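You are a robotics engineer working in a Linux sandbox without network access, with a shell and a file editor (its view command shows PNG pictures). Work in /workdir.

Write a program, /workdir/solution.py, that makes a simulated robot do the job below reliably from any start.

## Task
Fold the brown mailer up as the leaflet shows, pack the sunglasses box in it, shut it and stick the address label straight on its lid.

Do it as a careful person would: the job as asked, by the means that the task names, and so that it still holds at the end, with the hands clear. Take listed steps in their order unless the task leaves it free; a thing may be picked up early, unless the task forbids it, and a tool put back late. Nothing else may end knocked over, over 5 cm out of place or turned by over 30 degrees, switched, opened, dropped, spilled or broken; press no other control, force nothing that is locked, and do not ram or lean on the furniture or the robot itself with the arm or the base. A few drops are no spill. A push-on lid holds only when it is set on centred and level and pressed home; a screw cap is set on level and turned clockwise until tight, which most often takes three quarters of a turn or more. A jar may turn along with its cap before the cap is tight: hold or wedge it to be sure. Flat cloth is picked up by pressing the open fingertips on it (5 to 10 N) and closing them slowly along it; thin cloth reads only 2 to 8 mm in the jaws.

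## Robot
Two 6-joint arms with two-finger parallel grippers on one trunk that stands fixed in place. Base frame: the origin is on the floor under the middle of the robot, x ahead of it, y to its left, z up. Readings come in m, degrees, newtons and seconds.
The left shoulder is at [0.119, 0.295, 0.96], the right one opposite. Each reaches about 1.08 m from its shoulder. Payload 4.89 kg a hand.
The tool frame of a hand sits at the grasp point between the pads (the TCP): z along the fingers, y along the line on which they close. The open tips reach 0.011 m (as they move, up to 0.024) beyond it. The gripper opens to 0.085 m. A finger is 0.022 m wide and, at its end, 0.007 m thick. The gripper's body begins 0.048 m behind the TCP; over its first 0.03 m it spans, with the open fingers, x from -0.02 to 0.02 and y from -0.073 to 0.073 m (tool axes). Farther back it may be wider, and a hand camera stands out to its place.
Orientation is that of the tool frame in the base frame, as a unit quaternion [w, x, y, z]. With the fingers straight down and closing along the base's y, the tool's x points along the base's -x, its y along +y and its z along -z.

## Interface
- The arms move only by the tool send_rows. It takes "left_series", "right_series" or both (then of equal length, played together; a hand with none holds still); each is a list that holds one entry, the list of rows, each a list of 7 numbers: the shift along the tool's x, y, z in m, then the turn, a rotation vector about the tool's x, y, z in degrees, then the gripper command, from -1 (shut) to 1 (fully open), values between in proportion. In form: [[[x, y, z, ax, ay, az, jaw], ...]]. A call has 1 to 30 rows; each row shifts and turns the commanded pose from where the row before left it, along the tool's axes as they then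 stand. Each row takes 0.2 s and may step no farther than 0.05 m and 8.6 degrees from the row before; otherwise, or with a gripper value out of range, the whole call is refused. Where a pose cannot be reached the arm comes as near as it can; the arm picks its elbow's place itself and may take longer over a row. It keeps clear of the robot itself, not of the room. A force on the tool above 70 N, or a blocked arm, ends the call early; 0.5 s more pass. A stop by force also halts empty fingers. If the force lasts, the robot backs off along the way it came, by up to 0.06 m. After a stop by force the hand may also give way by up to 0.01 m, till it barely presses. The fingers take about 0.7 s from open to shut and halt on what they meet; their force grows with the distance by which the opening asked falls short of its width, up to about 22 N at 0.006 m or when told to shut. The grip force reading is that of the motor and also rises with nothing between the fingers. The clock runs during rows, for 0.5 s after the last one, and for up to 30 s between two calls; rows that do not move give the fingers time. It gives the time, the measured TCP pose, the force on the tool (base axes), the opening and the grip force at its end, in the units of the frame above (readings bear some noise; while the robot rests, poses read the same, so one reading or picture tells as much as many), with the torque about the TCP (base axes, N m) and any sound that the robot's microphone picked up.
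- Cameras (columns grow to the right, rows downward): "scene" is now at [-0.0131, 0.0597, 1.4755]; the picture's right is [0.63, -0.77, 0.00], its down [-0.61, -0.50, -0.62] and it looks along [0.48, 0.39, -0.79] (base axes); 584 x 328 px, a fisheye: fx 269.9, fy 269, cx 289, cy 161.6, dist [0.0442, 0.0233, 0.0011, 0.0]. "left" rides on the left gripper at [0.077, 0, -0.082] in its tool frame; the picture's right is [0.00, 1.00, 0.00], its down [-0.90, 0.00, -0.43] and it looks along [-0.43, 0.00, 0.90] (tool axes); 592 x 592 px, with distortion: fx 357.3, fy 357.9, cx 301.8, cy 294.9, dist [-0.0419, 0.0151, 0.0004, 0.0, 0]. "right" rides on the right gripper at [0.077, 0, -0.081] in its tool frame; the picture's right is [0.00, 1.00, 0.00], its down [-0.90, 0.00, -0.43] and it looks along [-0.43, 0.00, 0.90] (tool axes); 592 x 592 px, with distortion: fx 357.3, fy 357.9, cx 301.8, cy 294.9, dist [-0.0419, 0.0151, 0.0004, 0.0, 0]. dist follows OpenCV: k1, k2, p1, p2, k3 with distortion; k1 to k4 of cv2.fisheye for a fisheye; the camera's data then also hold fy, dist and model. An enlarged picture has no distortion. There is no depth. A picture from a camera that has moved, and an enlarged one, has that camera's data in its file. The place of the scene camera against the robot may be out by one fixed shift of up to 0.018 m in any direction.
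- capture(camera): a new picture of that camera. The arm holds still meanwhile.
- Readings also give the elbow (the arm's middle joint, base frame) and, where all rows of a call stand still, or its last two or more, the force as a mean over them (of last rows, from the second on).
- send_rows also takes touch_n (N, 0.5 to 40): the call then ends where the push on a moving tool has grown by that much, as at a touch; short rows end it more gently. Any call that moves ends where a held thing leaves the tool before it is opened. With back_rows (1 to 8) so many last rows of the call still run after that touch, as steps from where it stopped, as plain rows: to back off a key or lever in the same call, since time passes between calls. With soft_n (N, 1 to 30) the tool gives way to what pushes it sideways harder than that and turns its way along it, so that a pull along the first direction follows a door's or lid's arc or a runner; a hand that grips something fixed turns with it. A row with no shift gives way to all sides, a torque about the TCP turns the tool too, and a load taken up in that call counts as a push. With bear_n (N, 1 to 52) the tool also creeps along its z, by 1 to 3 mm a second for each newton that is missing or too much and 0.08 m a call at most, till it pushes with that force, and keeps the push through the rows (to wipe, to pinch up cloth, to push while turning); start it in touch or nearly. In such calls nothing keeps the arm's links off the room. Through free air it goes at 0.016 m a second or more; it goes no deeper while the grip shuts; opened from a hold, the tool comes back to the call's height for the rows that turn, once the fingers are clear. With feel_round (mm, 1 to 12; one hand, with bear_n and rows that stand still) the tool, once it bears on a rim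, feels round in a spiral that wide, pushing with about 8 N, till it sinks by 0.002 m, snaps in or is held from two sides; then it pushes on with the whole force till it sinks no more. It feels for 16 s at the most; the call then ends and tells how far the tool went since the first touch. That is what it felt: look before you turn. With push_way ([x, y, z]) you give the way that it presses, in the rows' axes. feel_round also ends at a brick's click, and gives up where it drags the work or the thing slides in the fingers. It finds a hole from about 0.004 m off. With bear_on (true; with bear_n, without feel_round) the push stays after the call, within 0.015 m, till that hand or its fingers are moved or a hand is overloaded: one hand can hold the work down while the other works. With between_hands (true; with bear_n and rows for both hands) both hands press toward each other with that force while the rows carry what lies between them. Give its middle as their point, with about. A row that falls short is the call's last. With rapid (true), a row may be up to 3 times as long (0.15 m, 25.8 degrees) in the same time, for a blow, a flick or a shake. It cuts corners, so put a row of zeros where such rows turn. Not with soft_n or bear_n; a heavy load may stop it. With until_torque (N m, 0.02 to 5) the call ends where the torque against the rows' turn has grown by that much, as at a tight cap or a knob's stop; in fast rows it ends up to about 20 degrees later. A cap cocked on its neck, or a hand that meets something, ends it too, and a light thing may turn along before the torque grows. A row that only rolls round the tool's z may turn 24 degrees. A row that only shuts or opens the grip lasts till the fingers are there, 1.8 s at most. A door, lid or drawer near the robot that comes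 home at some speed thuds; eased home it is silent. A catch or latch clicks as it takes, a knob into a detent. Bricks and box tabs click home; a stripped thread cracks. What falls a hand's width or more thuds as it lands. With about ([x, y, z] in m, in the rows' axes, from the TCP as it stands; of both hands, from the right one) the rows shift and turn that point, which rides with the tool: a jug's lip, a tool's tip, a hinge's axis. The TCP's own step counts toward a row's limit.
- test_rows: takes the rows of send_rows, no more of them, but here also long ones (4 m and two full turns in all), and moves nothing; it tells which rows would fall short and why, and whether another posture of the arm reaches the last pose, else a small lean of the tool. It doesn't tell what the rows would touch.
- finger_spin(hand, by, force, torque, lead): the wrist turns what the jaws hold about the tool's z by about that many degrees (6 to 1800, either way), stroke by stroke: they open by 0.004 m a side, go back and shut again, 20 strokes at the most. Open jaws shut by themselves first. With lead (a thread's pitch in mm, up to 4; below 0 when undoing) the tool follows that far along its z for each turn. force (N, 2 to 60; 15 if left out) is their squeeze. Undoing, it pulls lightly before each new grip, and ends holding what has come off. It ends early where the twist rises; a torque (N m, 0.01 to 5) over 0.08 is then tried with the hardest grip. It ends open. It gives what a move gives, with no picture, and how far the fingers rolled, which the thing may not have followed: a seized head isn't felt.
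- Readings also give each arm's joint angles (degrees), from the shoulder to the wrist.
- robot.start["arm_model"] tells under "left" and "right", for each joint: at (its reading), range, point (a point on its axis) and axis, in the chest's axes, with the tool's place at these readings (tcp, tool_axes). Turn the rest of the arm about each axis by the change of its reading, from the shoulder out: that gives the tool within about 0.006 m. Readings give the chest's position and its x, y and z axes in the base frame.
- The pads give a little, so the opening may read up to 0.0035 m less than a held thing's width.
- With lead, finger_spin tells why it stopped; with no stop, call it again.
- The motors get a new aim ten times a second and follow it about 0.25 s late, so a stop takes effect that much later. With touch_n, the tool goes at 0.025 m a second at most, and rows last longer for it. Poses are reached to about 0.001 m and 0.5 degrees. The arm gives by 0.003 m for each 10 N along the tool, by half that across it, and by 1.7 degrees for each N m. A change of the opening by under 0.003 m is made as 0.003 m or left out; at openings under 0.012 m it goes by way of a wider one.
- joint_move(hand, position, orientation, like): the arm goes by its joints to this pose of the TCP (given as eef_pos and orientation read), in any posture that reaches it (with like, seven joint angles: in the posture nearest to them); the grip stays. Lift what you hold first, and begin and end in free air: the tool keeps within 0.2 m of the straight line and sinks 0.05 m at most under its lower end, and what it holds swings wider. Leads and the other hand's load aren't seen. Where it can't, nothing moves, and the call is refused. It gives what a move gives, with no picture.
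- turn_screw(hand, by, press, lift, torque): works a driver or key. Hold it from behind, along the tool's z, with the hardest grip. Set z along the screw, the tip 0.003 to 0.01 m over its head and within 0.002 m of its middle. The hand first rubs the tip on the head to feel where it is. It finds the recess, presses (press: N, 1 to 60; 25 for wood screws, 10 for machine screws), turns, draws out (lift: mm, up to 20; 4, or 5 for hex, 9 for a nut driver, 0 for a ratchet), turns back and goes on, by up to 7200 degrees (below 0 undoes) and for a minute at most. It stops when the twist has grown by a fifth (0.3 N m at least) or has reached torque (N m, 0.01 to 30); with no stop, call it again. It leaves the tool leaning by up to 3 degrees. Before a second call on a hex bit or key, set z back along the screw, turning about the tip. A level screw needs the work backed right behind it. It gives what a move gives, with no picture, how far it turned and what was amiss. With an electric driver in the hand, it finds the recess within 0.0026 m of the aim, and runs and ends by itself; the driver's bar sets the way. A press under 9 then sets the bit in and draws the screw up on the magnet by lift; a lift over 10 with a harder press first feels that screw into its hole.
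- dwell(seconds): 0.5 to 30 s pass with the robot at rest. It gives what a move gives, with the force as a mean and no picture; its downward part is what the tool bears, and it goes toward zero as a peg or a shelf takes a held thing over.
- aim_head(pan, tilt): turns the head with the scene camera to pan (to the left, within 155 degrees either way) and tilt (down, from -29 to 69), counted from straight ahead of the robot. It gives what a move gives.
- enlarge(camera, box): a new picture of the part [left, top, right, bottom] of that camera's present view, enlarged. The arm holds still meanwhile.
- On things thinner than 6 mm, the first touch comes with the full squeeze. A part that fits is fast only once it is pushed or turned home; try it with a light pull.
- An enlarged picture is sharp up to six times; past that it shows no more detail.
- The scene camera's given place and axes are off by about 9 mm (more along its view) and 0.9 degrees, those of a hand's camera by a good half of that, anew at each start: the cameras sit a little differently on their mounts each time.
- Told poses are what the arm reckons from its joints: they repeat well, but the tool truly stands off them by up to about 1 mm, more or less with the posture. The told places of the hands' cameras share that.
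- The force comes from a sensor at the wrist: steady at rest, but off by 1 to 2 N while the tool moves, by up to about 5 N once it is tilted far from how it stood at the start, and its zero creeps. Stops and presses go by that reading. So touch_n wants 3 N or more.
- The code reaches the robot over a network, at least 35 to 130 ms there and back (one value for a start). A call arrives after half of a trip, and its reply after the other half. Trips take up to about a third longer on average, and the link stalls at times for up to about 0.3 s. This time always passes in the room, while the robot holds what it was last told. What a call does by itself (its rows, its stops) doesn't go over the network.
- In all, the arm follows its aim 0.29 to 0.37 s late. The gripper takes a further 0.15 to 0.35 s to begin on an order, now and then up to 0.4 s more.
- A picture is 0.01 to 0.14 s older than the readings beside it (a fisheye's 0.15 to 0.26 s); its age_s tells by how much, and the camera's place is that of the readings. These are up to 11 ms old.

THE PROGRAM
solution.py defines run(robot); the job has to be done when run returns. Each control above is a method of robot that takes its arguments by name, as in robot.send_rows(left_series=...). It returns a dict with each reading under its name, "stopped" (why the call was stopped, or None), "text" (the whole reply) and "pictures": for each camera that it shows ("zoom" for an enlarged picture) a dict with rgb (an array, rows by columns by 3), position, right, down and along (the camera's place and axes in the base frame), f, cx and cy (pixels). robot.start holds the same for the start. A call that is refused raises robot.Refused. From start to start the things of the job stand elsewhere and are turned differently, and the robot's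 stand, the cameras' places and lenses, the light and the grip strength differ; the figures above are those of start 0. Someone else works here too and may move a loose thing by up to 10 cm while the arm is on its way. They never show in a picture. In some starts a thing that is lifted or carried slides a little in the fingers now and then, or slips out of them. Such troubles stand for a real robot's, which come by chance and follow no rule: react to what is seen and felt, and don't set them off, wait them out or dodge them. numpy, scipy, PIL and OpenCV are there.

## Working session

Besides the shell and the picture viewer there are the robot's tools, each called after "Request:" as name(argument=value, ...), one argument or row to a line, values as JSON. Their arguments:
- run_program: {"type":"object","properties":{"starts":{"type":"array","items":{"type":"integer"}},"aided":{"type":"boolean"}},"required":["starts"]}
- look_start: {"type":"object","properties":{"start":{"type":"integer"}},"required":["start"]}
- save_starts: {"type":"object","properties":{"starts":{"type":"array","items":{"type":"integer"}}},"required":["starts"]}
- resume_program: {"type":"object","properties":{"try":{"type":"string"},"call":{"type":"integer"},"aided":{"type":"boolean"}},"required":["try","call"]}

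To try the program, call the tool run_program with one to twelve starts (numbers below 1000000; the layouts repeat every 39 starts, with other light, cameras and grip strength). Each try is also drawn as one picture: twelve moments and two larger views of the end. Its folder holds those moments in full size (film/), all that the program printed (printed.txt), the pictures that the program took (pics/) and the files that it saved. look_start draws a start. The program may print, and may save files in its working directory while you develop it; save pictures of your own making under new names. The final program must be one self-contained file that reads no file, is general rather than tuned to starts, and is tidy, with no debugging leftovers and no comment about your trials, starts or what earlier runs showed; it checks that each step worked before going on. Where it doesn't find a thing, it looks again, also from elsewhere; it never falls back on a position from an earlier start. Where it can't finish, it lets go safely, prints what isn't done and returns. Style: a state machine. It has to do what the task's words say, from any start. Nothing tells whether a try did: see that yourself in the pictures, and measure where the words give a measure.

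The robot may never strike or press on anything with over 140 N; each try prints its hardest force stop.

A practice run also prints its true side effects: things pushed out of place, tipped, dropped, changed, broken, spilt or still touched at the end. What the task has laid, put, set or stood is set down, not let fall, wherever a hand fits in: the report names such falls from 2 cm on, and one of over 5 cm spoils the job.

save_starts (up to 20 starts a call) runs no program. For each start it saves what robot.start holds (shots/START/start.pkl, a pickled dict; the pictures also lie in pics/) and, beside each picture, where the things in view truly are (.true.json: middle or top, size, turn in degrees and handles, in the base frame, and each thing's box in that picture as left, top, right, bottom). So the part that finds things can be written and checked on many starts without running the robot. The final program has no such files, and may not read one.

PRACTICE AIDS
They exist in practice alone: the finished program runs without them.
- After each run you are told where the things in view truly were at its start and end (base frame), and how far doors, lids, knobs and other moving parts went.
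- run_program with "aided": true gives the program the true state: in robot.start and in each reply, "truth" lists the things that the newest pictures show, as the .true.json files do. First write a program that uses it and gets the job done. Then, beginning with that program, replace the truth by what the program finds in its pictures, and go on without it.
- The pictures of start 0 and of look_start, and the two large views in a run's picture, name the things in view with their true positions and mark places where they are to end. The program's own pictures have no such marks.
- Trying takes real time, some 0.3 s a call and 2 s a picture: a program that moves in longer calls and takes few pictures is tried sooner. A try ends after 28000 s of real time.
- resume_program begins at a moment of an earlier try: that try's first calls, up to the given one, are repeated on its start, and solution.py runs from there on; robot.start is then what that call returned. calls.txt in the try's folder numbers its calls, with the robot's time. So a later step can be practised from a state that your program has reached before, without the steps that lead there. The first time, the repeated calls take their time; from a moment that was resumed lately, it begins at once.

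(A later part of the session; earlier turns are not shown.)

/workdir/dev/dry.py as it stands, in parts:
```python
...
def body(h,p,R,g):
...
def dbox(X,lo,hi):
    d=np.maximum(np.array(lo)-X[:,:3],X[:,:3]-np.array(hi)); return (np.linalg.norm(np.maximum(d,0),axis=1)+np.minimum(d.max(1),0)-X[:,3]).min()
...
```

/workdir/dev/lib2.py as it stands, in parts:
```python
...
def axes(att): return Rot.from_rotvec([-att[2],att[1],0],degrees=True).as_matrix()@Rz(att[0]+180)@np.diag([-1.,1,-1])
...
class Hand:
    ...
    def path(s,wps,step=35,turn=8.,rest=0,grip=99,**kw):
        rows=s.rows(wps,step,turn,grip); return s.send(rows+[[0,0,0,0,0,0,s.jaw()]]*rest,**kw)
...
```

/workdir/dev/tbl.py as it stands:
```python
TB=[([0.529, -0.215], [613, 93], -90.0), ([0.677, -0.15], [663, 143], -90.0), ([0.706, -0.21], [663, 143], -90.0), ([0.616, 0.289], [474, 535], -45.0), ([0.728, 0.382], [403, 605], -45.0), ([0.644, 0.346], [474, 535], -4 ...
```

```bash
cd /workdir; ls runs/042_start0 | head -30; cut -c1-190 runs/042_start0/log.txt | sed 's/tip //; s/cpu0.[0-9] |//'
```

```text
calls.txt
film
film.png
log.txt
looks.pkl
pics
printed.txt
solution.py
state_000_survey.pkl
state_015_align.pkl
state_015_make_room.pkl
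state_125_lift_back.pkl
state_145_raise_back.pkl
state_163_raise_front.pkl
state_186_present_side.pkl
state_199_fold_ears.pkl
state_215_raise_side.pkl
state_223_roll_side.pkl
===== survey 0
0 SEE find_blank [581 401 -97] err 0.0 0.0 0.0  M=[581 401 1 -97] B=[827 114 18 -112] L=[967 177 75 -49] lfe=-0 low=-0 bw=-0
1 t4 stand_off:553<survey:558 r 15 [362 -173 424] F [1 0 1] w85.2  
4 t7 survey:563<method:1238 l 13 [-16 16 362] F [-0 -1 -0] w85.2  row=-0 lid=-0 rfe=-0
8 t11 survey:563<method:1238 l 12 [6 -18 408] F [-0 -0 -0] w85.2  rwt=-0
12 t14 survey:563<method:1238 l 12 [25 19 363] F [0 -0 0] w85.2  riw=-0
15 SEE calibrate [581 401 -97] err 0.0 0.0 0.0  
15 SEE bench [838 -59 -45]  
15 SEE find_box [-130 115 -67] err 0.0 0.0 0.0  M=[-507 144 1 -52] B=[-130 115 18 -67] L=[-76 258 75 -4]
15 SEE find_feeder [-76 258 -4] err 0.0 0.0 0.0  
===== make_room 15
===== align 15
16 t17 hover:543<slide_blank:628 l 9 [0 35 153] F [0 -1 1] w0.0  
20 SEE mailer [-507 144 -52] err 0.0 0.0 0.0   
21 t19 slide_blank:630<align:619 l 6 [0 35 26] F [-0 1 1] w0.0  
22 t22 slide_blank:630<align:619 l 8 [-0 35 3] F [-0 0 2] w0.0 stopped in row 8 (left hand): the force on the tool changed by as much as was asked; the c lfe=0 low=0 lwt=-0 row=0 lid=0 r
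23 t24 slide_blank:631<align:619 l 8 [-0 35 3] F [0 -3 14] w0.0  lfe=-0 fw=-0 bw=0 lid=-0 rfe=-0
24 t26 slide_blank:632<align:619 l 7 [40 68 3] F [-4 -4 16] w0.0  M=[-466 136 1 -51] lfe=0 lwt=0 fw=0 rfe=0
25 t28 slide_blank:633<align:619 l 4 [42 68 54] F [0 1 -0] w0.0  M=[-466 136 2 -51] bw=-0 lid=0
26 t30 align:620<method:1238 l 6 [10 42 197] F [0 -0 0] w0.0  
30 SEE mailer [-466 136 -51] err 0.0 0.0 0.0   
31 t33 hover:543<turn_blank:642 l 9 [109 256 149] F [-0 -0 1] w0.0  
35 SEE mailer [-466 136 -51] err 0.0 0.0 0.0   
36 t35 turn_blank:643<align:617 l 5 [109 256 12] F [0 1 1] w0.0  
37 t38 turn_blank:646<align:617 l 12 [44 269 0] F [2 -0 4] w0.0  M=[-473 142 2 -42]
38 t39 turn_blank:648<align:617 l 4 [51 270 60] F [1 0 -1] w0.0  
39 t41 align:620<method:1238 l 5 [102 256 200] F [1 0 0] w0.0  
43 SEE mailer [-473 142 -42] err 0.0 0.0 0.0   
44 t44 hover:543<slide_blank:628 l 10 [-0 36 152] F [0 1 0] w0.0  
48 SEE mailer [-473 142 -42] err 0.0 0.0 0.0   
49 t47 slide_blank:630<align:619 l 6 [-0 35 26] F [0 -0 1] w0.0  
50 t49 slide_blank:630<align:619 l 8 [-0 35 3] F [0 -0 2] w0.0 stopped in row 8 (left hand): the force on the tool changed by as much as was asked; the c M=[-473 142 1 -42]
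51 t51 slide_blank:631<align:619 l 8 [-0 35 3] F [-0 -4 16] w0.0  
52 t54 slide_blank:632<align:619 l 9 [60 7 3] F [-7 1 16] w0.0  M=[-451 91 1 -42] bw=0 lid=-0
53 t55 slide_blank:633<align:619 l 4 [62 5 54] F [-0 0 0] w0.0  
54 t57 align:620<method:1238 l 6 [14 28 197] F [0 -0 0] w0.0  
58 SEE mailer [-451 91 -42] err 0.0 0.0 0.0   
59 t62 hover:543<turn_blank:642 l 19 [110 255 149] F [-1 0 0] w0.0  
63 SEE mailer [-451 91 -42] err 0.0 0.0 0.0   
64 t64 turn_blank:643<align:617 l 5 [109 255 11] F [-0 -0 1] w0.0  
65 t68 turn_blank:646<align:617 l 12 [44 268 0] F [2 -1 3] w0.0  M=[-459 96 2 -33] bw=-0 lid=0
66 t69 turn_blank:648<align:617 l 4 [51 269 59] F [-0 -0 -0] w0.0  
67 t71 align:620<method:1238 l 5 [102 256 199] F [-1 -0 0] w0.0  
71 SEE mailer [-459 96 -33] err 0.0 0.0 0.0   
72 t76 hover:543<slide_blank:628 l 18 [0 35 153] F [0 0 0] w0.0  
76 SEE mailer [-459 96 -33] err 0.0 0.0 0.0   
77 t78 slide_blank:630<align:619 l 6 [-0 34 26] F [-0 1 1] w0.0  
78 t80 slide_blank:630<align:619 l 8 [-0 35 3] F [0 1 1] w0.0 stopped in row 8 (left hand): the force on the tool changed by as much as was asked; the c M=[-459 96 1 -33]
79 t82 slide_blank:631<align:619 l 8 [-0 35 3] F [-1 -3 15] w0.0  
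80 t85 slide_blank:632<align:619 l 10 [61 -14 3] F [-4 3 11] w0.0  M=[-437 35 1 -33] bw=0 lid=-0
81 t87 slide_blank:633<align:619 l 4 [62 -16 55] F [1 -0 1] w0.0  M=[-437 35 2 -33] bw=-0 lid=0
82 t89 align:620<method:1238 l 6 [13 24 197] F [0 -0 0] w0.0  
85 SEE mailer [-437 35 -33] err 0.0 0.0 0.0   
86 t94 hover:543<turn_blank:642 l 18 [109 256 147] F [1 -1 1] w0.0  
89 SEE mailer [-437 35 -33] err 0.0 0.0 0.0   
90 t96 turn_blank:643<align:617 l 5 [109 256 10] F [-0 -0 1] w0.0  
91 t102 turn_blank:646<align:617 l 28 [-73 262 0] F [2 0 3] w0.0  M=[-457 54 2 -2] rwt=0 riw=0
92 t103 turn_blank:648<align:617 l 4 [-67 267 59] F [-0 0 0] w0.0  
93 t105 align:620<method:1238 l 5 [103 256 199] F [0 -0 0] w0.0  
97 SEE mailer [-457 54 -2] err 0.0 0.0 0.0   
98 t107 hover:543<turn_blank:642 l 4 [110 257 149] F [1 -0 2] w0.0  
102 SEE mailer [-457 54 -2] err 0.0 0.0 0.0   
103 t109 turn_blank:643<align:617 l 5 [109 255 12] F [-0 0 1] w0.0  
104 t111 turn_blank:646<align:617 l 6 [84 259 1] F [0 1 1] w0.0  M=[-459 54 2 0]
105 t112 turn_blank:648<align:617 l 4 [92 260 60] F [-0 -0 0] w0.0  
106 t114 align:620<method:1238 l 5 [102 257 200] F [-0 -0 0] w0.0  
110 SEE mailer [-459 54 0] err 0.0 0.0 0.0   
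111 t118 hover:543<slide_blank:628 l 14 [0 36 153] F [-0 1 1] w0.0  lwt=-0
115 SEE mailer [-459 54 0] err 0.0 0.0 0.0   
116 t120 slide_blank:630<align:619 l 6 [0 35 26] F [0 -0 1] w0.0  
117 t122 slide_blank:630<align:619 l 8 [0 35 3] F [1 0 2] w0.0 stopped in row 8 (left hand): the force on the tool changed by as much as was asked; the c M=[-459 54 1 0]
118 t125 slide_blank:631<align:619 l 8 [0 35 3] F [-2 -3 17] w0.0  
119 t127 slide_blank:632<align:619 l 5 [11 5 3] F [-3 4 14] w0.0  M=[-449 31 1 0] bw=0 lid=-0
120 t128 slide_blank:633<align:619 l 4 [10 2 54] F [-0 -0 0] w0.0  M=[-449 30 2 0] bw=-0
121 t130 align:620<method:1238 l 6 [2 26 197] F [0 -0 -0] w0.0  
125 SEE mailer [-449 30 0] err 0.0 0.0 0.0   
===== lift_back 125
126 t134 lift_back:666<method:1238 l 15 [-99 285 128] F [0 -2 -2] w0.0  
127 t137 hover:543<lift_back:667 r 11 [70 -131 138] F [1 0 1] w0.0  
130 SEE mailer [-449 30 0] err 0.0 0.0 0.0   
131 t139 lift_back:668<method:1238 l 6 [-106 291 8] F [1 -2 -2] w0.0  
132 t141 lift_back:669<method:1238 r 5 [25 -85 18] F [1 -0 1] w0.0  
133 t144 lift_back:670<method:1238 r 9 [25 -85 -10] F [0 0 2] w0.0  M=[-449 28 9 0] fw=-1 bw=-1
134 t145 lift_back:671<method:1238 l 4 [-73 268 10] F [0 -1 -2] w0.0  
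135 t148 lift_back:672<method:1238 r 9 [25 -86 33] F [1 0 0] w0.0  M=[-449 28 5 0] bw=-0 lid=0 riw=-0
136 t150 lift_back:673<method:1238 r 6 [4 20 24] F [1 -0 1] w0.0  M=[-448 28 5 -1]
137 t152 lift_back:673<method:1238 r 8 [2 24 7] F [1 0 3] w0.0 stopped in row 8 (right hand): the force on the tool changed by as much as was asked; the  M=[-449 28 2 -1] bw=5 lid=4
138 t154 lift_back:673<method:1238 r 8 [2 23 6] F [-0 -8 30] w0.0  M=[-449 28 1 -1]
139 t159 lift_back:674<method:1238 l 23 [-81 146 178] F [1 -0 -2] w0.0  bw=59 lid=12 tuck=2
140 t162 lift_back:675<method:1238 l 11 [-77 263 42] F [1 -2 -1] w0.0  bw=24 lid=1 tuck=1
141 t164 lift_back:676<method:1238 l 3 [-110 285 41] F [1 -2 -2] w0.0  
142 t166 lift_back:677<method:1238 r 5 [29 -5 85] F [0 0 0] w0.0  M=[-448 28 2 -1] lid=0
145 SEE mailer [-448 28 -1] err 0.0 0.0 0.0 back24  
===== raise_back 145
146 t168 raise_back:698<method:1238 r 10 [188 -2 18] F [1 0 0] w0.0  
147 t170 raise_back:698<method:1238 r 8 [186 -1 5] F [1 0 2] w0.0 stopped in row 7 (right hand): the force on the tool changed by as much as was asked; the  row=-0 rwt=-0 riw=0
148 t173 raise_back:698<method:1238 r 8 [186 -1 4] F [-1 -8 29] w0.0  
149 t177 raise_back:701<method:1238 l 14 [-30 305 22] F [1 -0 0] w0.0  
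150 t184 raise_back:703<method:1238 l 30 [-31 41 215] F [1 1 -0] w0.0  bw=91 lid=9 riw=1 tuck=2
151 t189 raise_back:703<method:1238 l 22 [-31 32 41] F [1 1 2] w0.0  lbe=-0 bw=134 row=0 rbe=-0 lid=1 riw=0
152 t196 raise_back:705<method:1238 l 30 [-31 15 20] F [0 -0 12] w0.0  M=[-448 25 1 0] lbe=-67 bw=160 rbe=-67
153 t200 raise_back:705<method:1238 l 19 [-31 14 20] F [1 -0 10] w0.0  lbe=-73 bw=161 rbe=-73
154 t203 raise_back:706<method:1238 l 7 [-31 40 46] F [1 -0 1] w0.0  M=[-448 25 2 0] lbe=-40 bw=123 row=-0 rbe=-40 tuck=1
155 t209 raise_back:705<method:1238 l 30 [-30 15 19] F [2 4 10] w0.0  lbe=-74 bw=161 row=0 rbe=-74
156 t214 raise_back:705<method:1238 l 20 [-30 15 19] F [1 3 10] w0.0  
157 t216 raise_back:706<method:1238 l 7 [-31 40 46] F [1 -1 0] w0.0  lbe=-42 bw=122 row=-0 rbe=-42
158 t221 raise_back:708<method:1238 l 22 [-31 162 192] F [1 -1 0] w0.0  M=[-449 24 2 0] bw=99 row=0 lid=2
161 SEE mailer [-449 24 0] err 0.0 0.0 0.0 back99 l-backear-42 r-backear-42  
162 t224 raise_back:713<method:1238 l 10 [-61 1 319] F [1 0 0] w0.0  
163 t226 raise_back:714<method:1238 r 6 [212 -27 134] F [1 0 -0] w0.0  M=[-448 23 1 0]
===== raise_front 163
164 t232 hover:543<raise_front:730 r 26 [103 -160 133] F [1 0 1] w0.0  
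167 SEE mailer [-448 23 0] err 0.0 0.0 0.0   
168 t236 raise_front:731<method:1238 l 11 [-69 22 24] F [-1 -1 1] w0.0  M=[-447 24 1 0] liw=-0 bw=96 lid=1
169 t238 raise_front:731<method:1238 l 8 [-67 25 7] F [-1 -0 2] w0.0 stopped in row 7 (left hand): the force on the tool changed by as much as was asked; the c 
170 t241 raise_front:731<method:1238 l 8 [-67 25 6] F [-4 -2 30] w0.0  
173 SEE mailer [-447 24 0] err 0.0 0.0 0.0 back96  
174 t243 raise_front:733<method:1238 r 8 [44 -120 -35] F [1 -0 1] w0.0  
175 t250 raise_front:735<method:1238 r 30 [44 -16 27] F [-0 -9 18] w0.0  M=[-446 30 1 3] lfe=-26 fw=146 rfe=-26
176 t257 raise_front:735<method:1238 r 30 [44 -16 26] F [-0 -8 17] w0.0  lfe=-28 fw=147 rfe=-28
177 t259 raise_front:735<method:1238 r 5 [44 -16 26] F [-0 -8 17] w0.0  
178 t265 raise_front:736<method:1238 r 30 [45 -17 24] F [0 -11 17] w0.0  M=[-446 31 1 4] lfe=-29 rfe=-29
179 t271 raise_front:736<method:1238 r 24 [45 -17 24] F [0 -10 17] w0.0  
180 t275 raise_front:738<method:1238 r 15 [45 -93 33] F [1 0 1] w0.0  lfe=-14 fw=88 rfe=-14
183 SEE mailer [-446 31 4] err 0.0 0.0 0.0 front88 l-frontear-14 r-frontear-14  
184 t277 raise_front:743<method:1238 r 4 [36 -144 129] F [1 0 0] w0.0  
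185 t282 stand_off:553<raise_front:744 r 26 [43 -399 422] F [1 0 0] w85.2  
186 t285 raise_front:745<method:1238 l 7 [-106 -19 138] F [-1 1 0] w0.0  
===== present_side 186
187 t288 hover:543<take_hold:759 l 15 [-76 -76 139] F [0 -0 0] w40.1  
191 SEE mailer [-446 31 4] err 0.0 0.0 0.0   
192 t290 take_hold:760<present_side:796 l 5 [-48 -59 25] F [1 -1 1] w40.1  
193 t292 take_hold:761<present_side:796 l 1 [-48 -59 24] F [1 -0 1] w2.9  M=[-446 31 2 4] fw=90 bw=95
194 t298 carry:786<present_side:797 l 24 [-77 111 26] F [1 -0 1] w2.9  M=[-466 96 3 -82] fw=89
195 t300 present_side:798<method:1238 l 8 [-48 -58 23] F [-0 -0 14] w2.9  M=[-466 96 2 -82] fw=90
199 SEE mailer [-466 96 -82] err 0.0 0.0 0.0 front90  
===== fold_ears 199
200 t304 fold_ears:817<method:1238 r 14 [184 133 124] F [-0 1 2] w0.0  
203 SEE mailer [-466 96 -82] err 0.0 0.0 0.0   
204 t306 fold_ears:820<method:1238 r 5 [99 102 32] F [-0 1 1] w0.0  
205 t313 fold_ears:821<method:1238 r 30 [60 33 32] F [1 -0 -0] w0.0  M=[-468 117 2 -82] low=1 bw=85 row=-0 rbe=138
206 t315 fold_ears:821<method:1238 r 10 [60 33 32] F [1 -0 -0] w0.0  
207 t320 fold_ears:822<method:1238 r 20 [177 29 112] F [0 1 1] w0.0  bw=84 rbe=79
208 t323 fold_ears:817<method:1238 r 6 [155 -117 148] F [0 1 -0] w0.0  
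209 t326 fold_ears:820<method:1238 r 5 [100 -103 32] F [-0 0 0] w0.0  
210 t332 fold_ears:821<method:1238 r 30 [61 -31 33] F [0 1 -0] w0.0  rfe=-11
211 t334 fold_ears:821<method:1238 r 3 [61 -31 33] F [0 1 -0] w0.0  
212 t338 fold_ears:822<method:1238 r 15 [177 -29 112] F [-0 1 -0] w0.0  M=[-469 117 2 -82]
213 t341 fold_ears:825<method:1238 r 11 [131 105 150] F [1 1 -0] w0.0  
214 t343 fold_ears:826<method:1238 r 8 [130 51 150] F [0 1 0] w0.0  
215 t345 fold_ears:827<method:1238 r 6 [210 90 149] F [0 1 0] w0.0  
===== raise_side 215
216 t348 raise_side:836<method:1238 r 11 [264 -12 106] F [-0 1 0] w0.0  
219 SEE mailer [-469 117 -82] err 0.0 0.0 0.0 back84 r-frontear-11 r-backear79  
220 t350 raise_side:838<method:1238 r 8 [230 -12 -34] F [0 1 0] w0.0  
221 t357 raise_side:839<method:1238 r 28 [109 -14 116] F [2 1 0] w0.0  M=[-469 117 1 -82] bw=83 row=78 rbe=87 rfe=-45 rwt=14 riw=12
222 t361 raise_side:840<method:1238 r 16 [58 -15 78] F [1 0 2] w0.0  row=84 rbe=88 rfe=-55 rwt=78 riw=11
223 t364 raise_side:841<method:1238 r 11 [200 -15 116] F [0 1 -0] w0.0  M=[-469 117 2 -82] row=44 rfe=-28 rwt=39 riw=2
===== roll_side 223
224 t368 roll_side:857<method:1238 r 18 [189 -12 35] F [1 1 1] w55.2  rbe=79
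225 t374 roll_side:858<method:1238 r 26 [102 -12 49] F [2 0 2] w55.7  M=[-468 116 1 -82] row=88 rbe=90 rfe=-66 rwt=88 riw=26
226 t380 roll_side:862<method:1238 r 26 [100 -12 23] F [-6 1 -2] w14.4  M=[-468 116 2 -82] bw=85 row=89 rbe=89 rfe=-71 rwt=72 riw=101
227 t382 roll_side:865<method:1238 r 6 [96 -12 23] F [2 0 -0] w9.1  row=90 rbe=90 rfe=-74 rwt=70 riw=111
228 t384 roll_side:866<method:1238 r 4 [95 -12 24] F [-0 -0 -0] w28.3  M=[-468 116 1 -82] rfe=-70 riw=109
229 t386 roll_side:867<method:1238 r 3 [96 -13 85] F [-0 0 -1] w28.3  
230 t387 roll_side:868<method:1238 r 2 [94 -5 76] F [0 -0 -0] w0.0  
231 t388 roll_side:869<method:1238 r 6 [94 -5 69] F [-1 1 1] w0.0 stopped in row 5 (right hand): the force on the tool changed by as much as was asked; the  
232 t391 roll_side:870<method:1238 r 8 [93 -5 68] F [3 -1 18] w0.0  
233 t392 roll_side:871<method:1238 r 5 [94 -13 140] F [-0 0 -1] w0.0  M=[-468 116 2 -82]
TROUBLE roll_side the tabs did not click home
Traceback (most recent call last):
  File "solution.py", line 1257, in run
    try: _run(P)
         ~~~~^^^
  File "solution.py", line 1150, in run
    state = getattr(job, state)()
  File "solution.py", line 1238, in method
    try: return real(self)
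                ~~~~^^^^^^
  File "solution.py", line 873, in roll_side
    raise Trouble('the tabs did not click home')
<run_path>.Trouble: the tabs did not click home
```

```bash
cd /workdir && cut -c1-190 runs/042_start8/log.txt | sed 's/tip //; s/cpu0.[0-9] |//'; tail -3 runs/042_start8/calls.txt | cut -c1-900
```

```text
===== survey 0
0 SEE find_blank [677 -150 -100] err 0.0 0.0 0.0  M=[677 -150 1 -100] B=[575 -433 18 -67] L=[786 -449 75 -65] lfe=-0 low=-0
1 t4 stand_off:553<survey:558 l 16 [-335 -220 424] F [1 -1 0] w85.1  rfe=-0 row=-0
4 t7 survey:563<method:1238 r 11 [9 14 363] F [1 0 -0] w85.1  bw=-0 lid=-0
8 t10 survey:563<method:1238 r 12 [46 -6 407] F [1 -0 0] w85.1  
12 t13 survey:563<method:1238 r 12 [45 36 362] F [1 0 1] w85.1  
15 SEE calibrate [677 -150 -100] err 0.0 0.0 0.0  
15 SEE bench [501 -585 -90]  
15 SEE find_box [-152 74 23] err 0.0 0.0 0.0  M=[-435 176 1 -10] B=[-152 74 18 23] L=[-136 285 75 25]
15 SEE find_feeder [-136 285 25] err 0.0 0.0 0.0  
===== make_room 15
16 t15 shove_box:578<make_room:602 r 2 [-385 203 363] F [1 -0 1] w85.1  
17 t18 over_box:590<shove_box:579 r 15 [-251 28 204] F [1 -2 1] w0.0  
21 SEE box [-152 74 23] err 0.0 0.0 0.0  
22 t21 shove_box:581<make_room:602 r 7 [-159 70 56] F [1 -2 1] w0.0  
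23 t23 shove_box:581<make_room:602 r 8 [-156 73 39] F [0 -1 2] w0.0 stopped in row 7 (right hand): the force on the tool changed by as much as was asked; the  
24 t25 shove_box:582<make_room:602 r 8 [-156 73 38] F [2 -2 8] w0.0  
25 t27 shove_box:583<make_room:602 r 7 [-106 74 38] F [-2 -2 9] w0.0  B=[-103 75 18 23]
26 t29 shove_box:584<make_room:602 r 9 [-213 23 232] F [1 -1 1] w0.0  
30 SEE box [-103 75 23] err 0.0 0.0 0.0  
===== align 30
31 t33 hover:543<slide_blank:628 r 11 [-0 36 151] F [1 0 0] w0.0  
35 SEE mailer [-435 176 -10] err 0.0 0.0 0.0   
36 t35 slide_blank:630<align:619 r 6 [-0 36 24] F [1 -1 0] w0.0  
37 t37 slide_blank:630<align:619 r 8 [0 35 3] F [1 -1 0] w0.0 stopped in row 8 (right hand): the force on the tool changed by as much as was asked; the  lwt=-0 low=0 fw=-0 rfe=0 rwt=-0 r
38 t39 slide_blank:631<align:619 r 8 [0 35 2] F [3 -5 15] w0.0  bw=0 lid=-0
39 t44 slide_blank:632<align:619 r 19 [14 -109 2] F [-0 5 15] w0.0  M=[-445 54 1 -10] lfe=0 lwt=0 fw=0 rwt=0
40 t45 slide_blank:633<align:619 r 4 [15 -112 54] F [0 -0 -0] w0.0  M=[-445 53 2 -10] bw=-0 lid=0
41 t47 align:620<method:1238 r 6 [4 7 197] F [1 -1 -1] w0.0  
45 SEE mailer [-445 53 -10] err 0.0 0.0 0.0   
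46 t50 hover:543<turn_blank:642 r 13 [108 256 147] F [1 -1 -0] w0.0  
50 SEE mailer [-445 53 -10] err 0.0 0.0 0.0   
51 t52 turn_blank:643<align:617 r 5 [108 256 10] F [1 -0 0] w0.0  
52 t55 turn_blank:646<align:617 r 12 [44 268 0] F [3 -1 4] w0.0  M=[-455 54 2 -1]
53 t57 turn_blank:648<align:617 r 4 [50 269 58] F [1 -0 -0] w0.0  riw=-0
54 t59 align:620<method:1238 r 6 [100 256 199] F [0 -0 -0] w0.0  
58 SEE mailer [-455 54 -1] err 0.0 0.0 0.0   
59 t62 hover:543<slide_blank:628 r 14 [0 35 152] F [0 -0 0] w0.0  
63 SEE mailer [-455 54 -1] err 0.0 0.0 0.0   
64 t65 slide_blank:630<align:619 r 6 [-0 35 26] F [0 -1 -0] w0.0  
65 t67 slide_blank:630<align:619 r 8 [-0 35 3] F [1 -1 2] w0.0 stopped in row 8 (right hand): the force on the tool changed by as much as was asked; the  M=[-455 54 1 -1]
66 t69 slide_blank:631<align:619 r 8 [-0 35 2] F [2 -4 15] w0.0  
67 t71 slide_blank:632<align:619 r 5 [5 6 3] F [1 6 16] w0.0  M=[-451 29 1 -1] bw=0 lid=-0
68 t72 slide_blank:633<align:619 r 4 [6 2 53] F [1 -0 -1] w0.0  M=[-451 29 2 -1] bw=-0
69 t74 align:620<method:1238 r 6 [2 25 196] F [1 -1 -1] w0.0  
73 SEE mailer [-451 29 -1] err 0.0 0.0 0.0   
===== lift_back 73
74 t78 lift_back:666<method:1238 r 15 [97 285 128] F [-1 2 1] w0.0  
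75 t81 hover:543<lift_back:667 l 13 [-69 -129 139] F [-0 -1 0] w0.0  liw=-0
78 SEE mailer [-451 29 -1] err 0.0 0.0 0.0   
79 t83 lift_back:668<method:1238 r 6 [105 291 9] F [-2 2 0] w0.0  
80 t85 lift_back:669<method:1238 l 5 [-25 -85 18] F [-0 -0 0] w0.0  
81 t87 lift_back:670<method:1238 l 10 [-24 -85 -9] F [-0 -1 1] w0.0  M=[-451 26 9 -1] lwt=-0 fw=-1
82 t89 lift_back:671<method:1238 r 4 [73 268 10] F [-0 3 -0] w0.0  bw=-1
83 t91 lift_back:672<method:1238 l 9 [-25 -85 33] F [-0 -0 0] w0.0  M=[-451 27 5 -1] bw=-0 lid=0
84 t93 lift_back:673<method:1238 l 6 [-5 20 24] F [-0 -1 1] w0.0  M=[-451 26 5 -1]
85 t95 lift_back:673<method:1238 l 8 [-1 23 7] F [-0 -1 2] w0.0 stopped in row 8 (left hand): the force on the tool changed by as much as was asked; the c M=[-450 26 2 0] lwt=0 bw=6 lid=
86 t98 lift_back:673<method:1238 l 8 [-1 23 6] F [-5 -6 29] w0.0  M=[-450 26 1 0]
87 t103 lift_back:674<method:1238 r 23 [79 145 178] F [-1 3 -1] w0.0  lwt=-0 bw=59 lid=12 tuck=2
88 t106 lift_back:675<method:1238 r 11 [76 263 41] F [-1 2 0] w0.0  bw=24 lid=1 tuck=1
89 t107 lift_back:676<method:1238 r 3 [109 285 41] F [-1 2 -0] w0.0  
90 t109 lift_back:677<method:1238 l 5 [-29 -4 86] F [-0 -1 0] w0.0  M=[-451 25 1 0] bw=23 lid=0
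93 SEE mailer [-451 25 0] err 0.0 0.0 0.0 back23  
===== raise_back 93
94 t111 raise_back:698<method:1238 l 10 [-188 -3 19] F [-0 -1 0] w0.0  
95 t113 raise_back:698<method:1238 l 8 [-187 -1 5] F [-0 -0 1] w0.0 stopped in row 6 (left hand): the force on the tool changed by as much as was asked; the c M=[-451 26 2 0] low=-0 liw=
96 t116 raise_back:698<method:1238 l 8 [-187 -1 4] F [-3 -6 29] w0.0  
97 t119 raise_back:701<method:1238 r 14 [30 304 22] F [-1 -0 -0] w0.0  
98 t126 raise_back:703<method:1238 r 30 [30 41 215] F [-0 2 -0] w0.0  M=[-451 25 2 -1] low=0 liw=1 bw=91 lid=10 tuck=2
99 t131 raise_back:703<method:1238 r 22 [30 31 41] F [0 0 3] w0.0  liw=0 lbe=-1 bw=135 rbe=-1 lid=1
100 t137 raise_back:705<method:1238 r 30 [30 15 21] F [-1 3 12] w0.0  M=[-451 24 1 -1] lbe=-66 bw=160 rbe=-66
101 t142 raise_back:705<method:1238 r 19 [30 14 19] F [-1 3 10] w0.0  lbe=-74 bw=161 rbe=-74
102 t144 raise_back:706<method:1238 r 7 [30 39 46] F [1 0 -0] w0.0  M=[-451 24 2 -1] low=-0 lbe=-40 bw=124 rbe=-40
103 t150 raise_back:705<method:1238 r 30 [31 15 20] F [0 5 9] w0.0  low=0 lbe=-73 bw=161 rbe=-73
104 t155 raise_back:705<method:1238 r 20 [31 14 20] F [0 4 8] w0.0  M=[-451 23 2 -1] low=-0
105 t157 raise_back:706<method:1238 r 7 [31 39 46] F [1 0 0] w0.0  lbe=-41 bw=123 rbe=-41
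106 t162 raise_back:708<method:1238 r 22 [30 161 192] F [-1 -0 -0] w0.0  M=[-451 22 2 -2] low=0 bw=99 lid=2 tuck=1
109 SEE mailer [-451 22 -2] err 0.0 0.0 0.0 back99  
110 t166 raise_back:713<method:1238 r 10 [59 -0 319] F [-0 -0 -0] w0.0  
111 t168 raise_back:714<method:1238 l 6 [-211 -31 138] F [-0 -1 0] w0.0  M=[-451 22 1 -2]
===== raise_front 111
112 t174 hover:543<raise_front:730 l 30 [-104 -160 135] F [-1 -1 0] w0.0  
115 SEE mailer [-451 22 -2] err 0.0 0.0 0.0   
116 t178 raise_front:731<method:1238 r 11 [69 22 24] F [2 -1 1] w0.0  rwt=-0 bw=96 lid=1 rwing=-0
117 t180 raise_front:731<method:1238 r 8 [67 25 7] F [2 0 3] w0.0 stopped in row 7 (right hand): the force on the tool changed by as much as was asked; the  
118 t183 raise_front:731<method:1238 r 8 [67 25 6] F [3 -4 30] w0.0  M=[-451 22 1 -1]
121 SEE mailer [-451 22 -1] err 0.0 0.0 0.0 back96  
122 t185 raise_front:733<method:1238 l 8 [-44 -145 -32] F [-1 -2 0] w0.0 out of reach 
TROUBLE raise_front the left arm stopped: out of reach
Traceback (most recent call last):
  File "solution.py", line 1257, in run
    try: _run(P)
         ~~~~^^^
  File "solution.py", line 1150, in run
    state = getattr(job, state)()
  File "solution.py", line 1238, in method
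    try: return real(self)
                ~~~~^^^^^^
  File "solution.py", line 733, in raise_front
    hand.fly((under + (0, -30, 60),), (under - V * 30,), (under,))
    ~~~~~~~~^^^^^^^^^^^^^^^^^^^^^^^^^^^^^^^^^^^^^^^^^^^^^^^^^^^^^^
  File "solution.py", line 347, in fly
    self.move(*waypoints, wait=0.2, **options)
    ~~~~~~~~~^^^^^^^^^^^^^^^^^^^^^^^^^^^^^^^^^
  File "solution.py", line 343, in move
    raise Trouble(f'the {self.name} arm stopped: {why}')
<run_path>.Trouble: the left arm stopped: out of reach

120 182.8 s capture
121 182.8 s enlarge
122 184.9 s send_rows
```

```bash
cd /workdir && grep -n "def ear" -A32 dev/steps.py | head -70; for r in 028 030; do echo == $r; grep -i -n "ear\|be=" runs/${r}_start2/log.txt | cut -c1-170 | head -14; done; python - <<'E'
import sys,pickle; sys.path.insert(0,'dev')
import numpy as np
from dry import body,dbox
from scipy.spatial.transform import Rotation as Rot
np.set_printoptions(precision=0,suppress=True,linewidth=200)
g={}
for f in ('src/a_geometry.py','src/b_hand.py'): exec(open('/workdir/'+f).read(),g)
for c,yaw,tip in (((523,-134),-91,(-44,-145,-32)),((523,-134),-91,(-44,-120,-35)),((481,-184),-90,(-44,-150,-35))):
  for out,lean in ((255,40),(270,40),(285,40),(240,40),(225,40),(255,33)):
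    F=g['Frame'](c,yaw); R=F.axes@g['tool_axes'](g['attitude'](out+180,lean,out)); p=F.out(tip)-R[:,2]*24.3
    X,k,Q=body('left',p/1000,R,0); Y=np.vstack([X[:k],X[k+14:-3]]); d=[dbox(y[None],(-200,-520,0),(170,520,800)) for y in Y]; j=np.argmin(d)
    print(c,tip,out,lean,j-k,Y[j],round(d[j]),{a:round(b) for a,b in Q.items()})
E
```

```text
71:def ear(c,s,f,start=-68,top=160,wait=3):
72-    W=c.Fa; W.finger=0; h=np.array([s*95,f*59,33.]); I=lambda a,*y: np.interp(a,(-55,10,50,130),y)
73-    att=(lambda a: sat(s,265,26,195)) if f<0 else (lambda a: sat(s,I(a,250,260,270,255),I(a,44,46,44,30),I(a,160,176,195,258)))
74-    go=lambda *A: sweep(h,s*U,-V*f,42,arc(*A,step=14),att); w=go(start,top); b=W.back(w[0][1])
75-    W.fly((w[0][0]+b*130,w[0][1],0),w[0]); W.rep('at ear')
76-    W.path(w,step=14,rest=5*wait); W.rep('ear')
77-    W.fly(*go(top,60),(go(60,60)[0][0]+(s*50,0,80),),step=20); W.rep('free')
78-def hold(c,s): c.N.still(8,bear_n=15,bear_on=True,push_way=-UP); c.N.rep('hold')
79-def nudge(c,s):
80-    W=c.Fa; W.finger=0; a=sat(s,265,26,205); b=sat(s,250,35,180)
81-    W.fly(((s*200,0,150),b),((s*200,105,150),),((s*130,105,150),)); W.path([((s*130,50,150),)],step=12,rest=3); W.rep('back')
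82-    W.fly(((s*130,90,150),),((s*210,90,150),)); W.rep('free')
83-def lift(c,s):
84-    W=c.Fa; W.finger=0; h=np.array([s*98.3,-15,1.5]); att=sat(s,180,35,192)
85-    w=raising(h,s*U,132,18,np.linspace(0,90,13),att); q=w[0][0]-UP*12
86-    W.fly((q+(s*35,0,140),att,0),(q+(s*35,0,0),),(q,))
87-    W.path(w,step=12,rest=2); W.rep('lifted')
88-    W.path([((s*p[0],-15,p[1]),) for p in ((90,104),(80,100),(70,94),(62,85),(58,77))],step=8,rest=5); W.rep('broken')
89-    W.fly(((s*70,-15,100),),((s*100,-15,115),),((s*200,-15,115),),step=20); W.rep('free')
90-def roll(c,s):
91-    W=c.Fa; W.use(attitude(270),s*U); P=lambda u,z,l,g: ((s*u,-12,z),sat(s,270,l,180)-(0,0,7),g)
92-    W.fly(P(215,110,30,55),P(215,90,50,55),P(190,35,55,55)); W.rep('start')
93-    W.path([P(160,45,55,55),P(130,55,55,55),P(102,55,48,55),P(101,55,25,55),P(101,56,0,56),P(101,48,0,55)],step=8,turn=5,rest=2); W.rep('over')
94-    if W.F[2]>15: return
95-    W.path([P(101,35,0,47),P(101,26,0,38),P(101,22,0,30),P(101,22,0,24),P(101,23,0,18),P(101,24,0,12)],step=2.5,grip=2.5,rest=3); W.rep('down')
96-    W.finger=0; W.path([P(95,24,0,2)],rest=5); W.rep('pinched')
97-    W.still(4,gap=28); W.air((s*95,-12,85))
98-    W.air((s*94,-5,76),gap=0); W.to((s*94,-5,55),step=3,touch_n=5); W.still(6,bear_n=18); W.rep('home'); W.draw()
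99-def side(c,s):
100-    k='l' if s<0 else 'r'; st=lambda **kw: getattr(type(c.r),'set',lambda *a,**k:0)(c.r,**kw)
101-    hold(c,s); c.fix(); st(skip=k+'be'); ear(c,s,1); st(skip=k+'fe',**{k+'be':90}); ear(c,s,-1); st(**{k+'fe':90})
102-    if s==-c.N.side: nudge(c,s)
103-    c.zoom((s*90,0,30),25); log('EARS',c.n); lift(c,s); st(skip=k+'be '+k+'fe'); roll(c,s); st(**{k+'ow':90,k+'wt':90,k+'iw':90}); c.Fa.park(); letgo(c); c.zoom(); log('SIDE',c.n)
== 028
1:3 held r [ 30.  -59.8  30.5] [-0.1 -0.9 -0.2] g3 bw=96 fw=90 lfe=-34 lid=1 rbe=-42 rfe=-34 tuck=1
3:7 zoom bw=95 fw=89 lbe=-42 lfe=-34 lid=1 rbe=-42 rfe=-34 tuck=1
5:11 at ear l [-98.6 102.8  33.1] [-1.2  1.9 -0.9] g0 bw=95 fw=89 lbe=-42 lid=1 rbe=-42 rfe=-34
6:13 ear l [-59.8  33.6  33.3] [-1.9  0.3 -0.6] g0 bw=85 fw=89 lbe=158 lfe=-34 lid=1 rbe=-42 rfe=-34
7:14 free l [-177.5   29.5  113.4] [-1.2  1.2 -1.2] g0 bw=84 fw=89 lbe=90 lid=1 rbe=-42 rfe=-34
8:15 at ear l [-101.1 -102.8   32.8] [-1.5  0.8 -0.1] g0 bw=84 fw=89 lbe=90 lfe=-34 lid=1 rbe=-42 rfe=-34
9:17 ear l [-60.  -31.2  33. ] [-1.4  2.  -0.2] g0 bw=84 fw=84 lbe=90 lfe=154 lid=1 rbe=-42 rfe=-34
10:18 free l [-176.8  -28.5  112.6] [-0.4  1.  -0.1] g0 bw=84 fw=83 lfe=88 lid=1 rbe=-42 rfe=-34
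11:20 front l [-78.4 -66.6  48.2] [-1.2 -2.6 -1.2] g0 bw=84 fw=92 lbe=90 lfe=88 lid=1 rbe=-42 rfe=-34
12:22 back l [-130.2   50.4  150.4] [-1.   3.3 -0.4] g0 bw=92 fw=92 lbe=90 lfe=88 llidwing=10 lid=7 rbe=-42 rfe=-34
13:23 free l [-210.    90.   150.1] [-1.1  1.6 -0.5] g0 bw=92 fw=92 lbe=90 lfe=88 llidwing=1 lid=1 rbe=-42 rfe=-34
15:24 zoom bw=92 fw=92 lbe=90 lfe=88 llidwing=1 lid=1 rbe=-42 rfe=-34
16:EARS 24
17:26 lifted l [-108.8  -14.3  115.6] [-2.2  0.9 -0.7] g0 bw=88 fw=92 lbe=90 lfe=89 liw=5 llidwing=11 low=80 lwt=6 rbe=-39 rfe=-34
== 030
1:3 held r [-48.3 -58.5  26.8] [-0.  -0.7 -0.7] g3 bw=88 fw=91 lbe=90 lfe=90 liw=86 llidwing=10 low=90 lwt=93 rfe=-34 tuck=1
3:6 zoom bw=88 fw=90 lbe=90 lfe=90 liw=86 llidwing=10 low=90 lwt=93 rfe=-34 tuck=1
5:7 hold r [-48.4 -59.2  27. ] [ 2.   4.5 14.5] g3 bw=88 fw=90 lbe=90 lfe=90 liw=86 llidwing=10 low=90 lwt=93 rfe=-34 tuck=1
7:9 at ear l [ 98.6 101.2  34.4] [ 2.4 -1.5 -1.1] g0 bw=88 fw=90 lbe=90 lfe=90 liw=86 low=90 lwt=93 rbe=-39
8:11 ear l [59.1 32.9 33.9] [ 0.6 -2.1 -0.4] g0 bw=89 fw=90 lbe=90 lfe=90 liw=86 low=90 lwt=93 rbe=158 rfe=-34
9:12 free l [177.6  28.5 112.8] [ 1.1 -1.3 -0.9] g0 bw=89 fw=90 lbe=90 lfe=90 liw=86 low=90 lwt=93 rbe=91
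10:13 at ear l [ 100.5 -102.2   33.1] [ 1.4 -1.  -0.6] g0 bw=89 fw=90 lbe=90 lfe=90 liw=86 low=90 lwt=93 rbe=91 rfe=-34
11:15 ear l [ 60.7 -31.1  33.6] [ 1.2 -0.2 -0.8] g0 bw=89 fw=90 lbe=90 lfe=90 liw=86 low=90 lwt=93 rbe=91 rfe=158
12:16 free l [177.4 -28.5 112.5] [-0.2 -1.1 -1. ] g0 bw=89 fw=90 lbe=90 lfe=90 liw=86 llidwing=10 low=90 lwt=93 rfe=90
13:17 zoom bw=89 fw=90 lbe=90 lfe=90 liw=86 llidwing=10 low=90 lwt=93 rfe=90
14:EARS 17
15:19 lifted l [108.4 -14.8 115.4] [ 2.3 -1.4 -1. ] g0 fw=90 lbe=90 lfe=90 liw=86 low=90 lwt=93 rbe=91 rfe=90 riw=6 row=84 rwt=7
16:20 broken l [ 57.6 -14.9  77.6] [ 2.8 -0.4  1.2] g0 fw=90 lbe=90 lfe=90 liw=86 low=90 lwt=93 rbe=91 rfe=90 riw=11 row=90 rwt=71
17:21 free l [199.7 -14.6 115.2] [ 0.9 -1.4 -0.6] g0 bw=89 fw=90 lbe=90 lfe=90 liw=86 llidwing=10 low=90 lwt=93 riw=2 row=48 rwt=36
(523, -134) (-44, -145, -32) 255 40 18 [157.  43. 847.  42.] 5 {'reach': 420, 'elbow': 42, 'shoulder': 143, 'roll': 27, 'wrist': 66}
(523, -134) (-44, -145, -32) 270 40 18 [151.   9. 863.  42.] 21 {'reach': 390, 'elbow': 47, 'shoulder': 142, 'roll': 46, 'wrist': 57}
(523, -134) (-44, -145, -32) 285 40 18 [156. -27. 887.  42.] 45 {'reach': 355, 'elbow': 53, 'shoulder': 141, 'roll': 66, 'wrist': 52}
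(523, -134) (-44, -145, -32) 240 40 18 [172.  73. 838.  42.] -4 {'reach': 445, 'elbow': 38, 'shoulder': 144, 'roll': 10, 'wrist': 78}
(523, -134) (-44, -145, -32) 225 40 18 [195. 100. 835.  42.] 1 {'reach': 463, 'elbow': 35, 'shoulder': 144, 'roll': -4, 'wrist': 89}
(523, -134) (-44, -145, -32) 255 33 18 [176.  38. 877.  42.] 35 {'reach': 416, 'elbow': 43, 'shoulder': 139, 'roll': 28, 'wrist': 71}
(523, -134) (-44, -120, -35) 255 40 18 [180.  39. 842.  42.] 2 {'reach': 410, 'elbow': 44, 'shoulder': 144, 'roll': 25, 'wrist': 67}
(523, -134) (-44, -120, -35) 270 40 18 [173.   6. 858.  42.] 16 {'reach': 380, 'elbow': 48, 'shoulder': 143, 'roll': 43, 'wrist': 58}
(523, -134) (-44, -120, -35) 285 40 18 [177. -30. 880.  42.] 38 {'reach': 346, 'elbow': 54, 'shoulder': 143, 'roll': 63, 'wrist': 52}
(523, -134) (-44, -120, -35) 240 40 18 [195.  70. 834.  42.] 0 {'reach': 433, 'elbow': 40, 'shoulder': 144, 'roll': 8, 'wrist': 79}
(523, -134) (-44, -120, -35) 225 40 18 [217.  97. 832.  42.] 15 {'reach': 450, 'elbow': 37, 'shoulder': 144, 'roll': -2, 'wrist': 88}
(523, -134) (-44, -120, -35) 255 33 18 [198.  35. 872.  42.] 36 {'reach': 405, 'elbow': 44, 'shoulder': 140, 'roll': 26, 'wrist': 72}
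(481, -184) (-44, -150, -35) 255 40 18 [119.  -2. 851.  42.] 9 {'reach': 383, 'elbow': 48, 'shoulder': 144, 'roll': 36, 'wrist': 61}
(481, -184) (-44, -150, -35) 270 40 -236 [ 191. -120.  782.    0.] 21 {'reach': 351, 'elbow': 53, 'shoulder': 143, 'roll': 55, 'wrist': 54}
(481, -184) (-44, -150, -35) 285 40 -236 [ 190. -157.  782.    0.] 20 {'reach': 313, 'elbow': 60, 'shoulder': 143, 'roll': 75, 'wrist': 50}
(481, -184) (-44, -150, -35) 240 40 18 [134.  29. 839.  42.] -3 {'reach': 411, 'elbow': 43, 'shoulder': 144, 'roll': 19, 'wrist': 71}
(481, -184) (-44, -150, -35) 225 40 18 [156.  56. 833.  42.] -9 {'reach': 432, 'elbow': 40, 'shoulder': 145, 'roll': 2, 'wrist': 84}
(481, -184) (-44, -150, -35) 255 33 -230 [ 200. -126.  799.    0.] 30 {'reach': 380, 'elbow': 49, 'shoulder': 140, 'roll': 37, 'wrist': 67}
```

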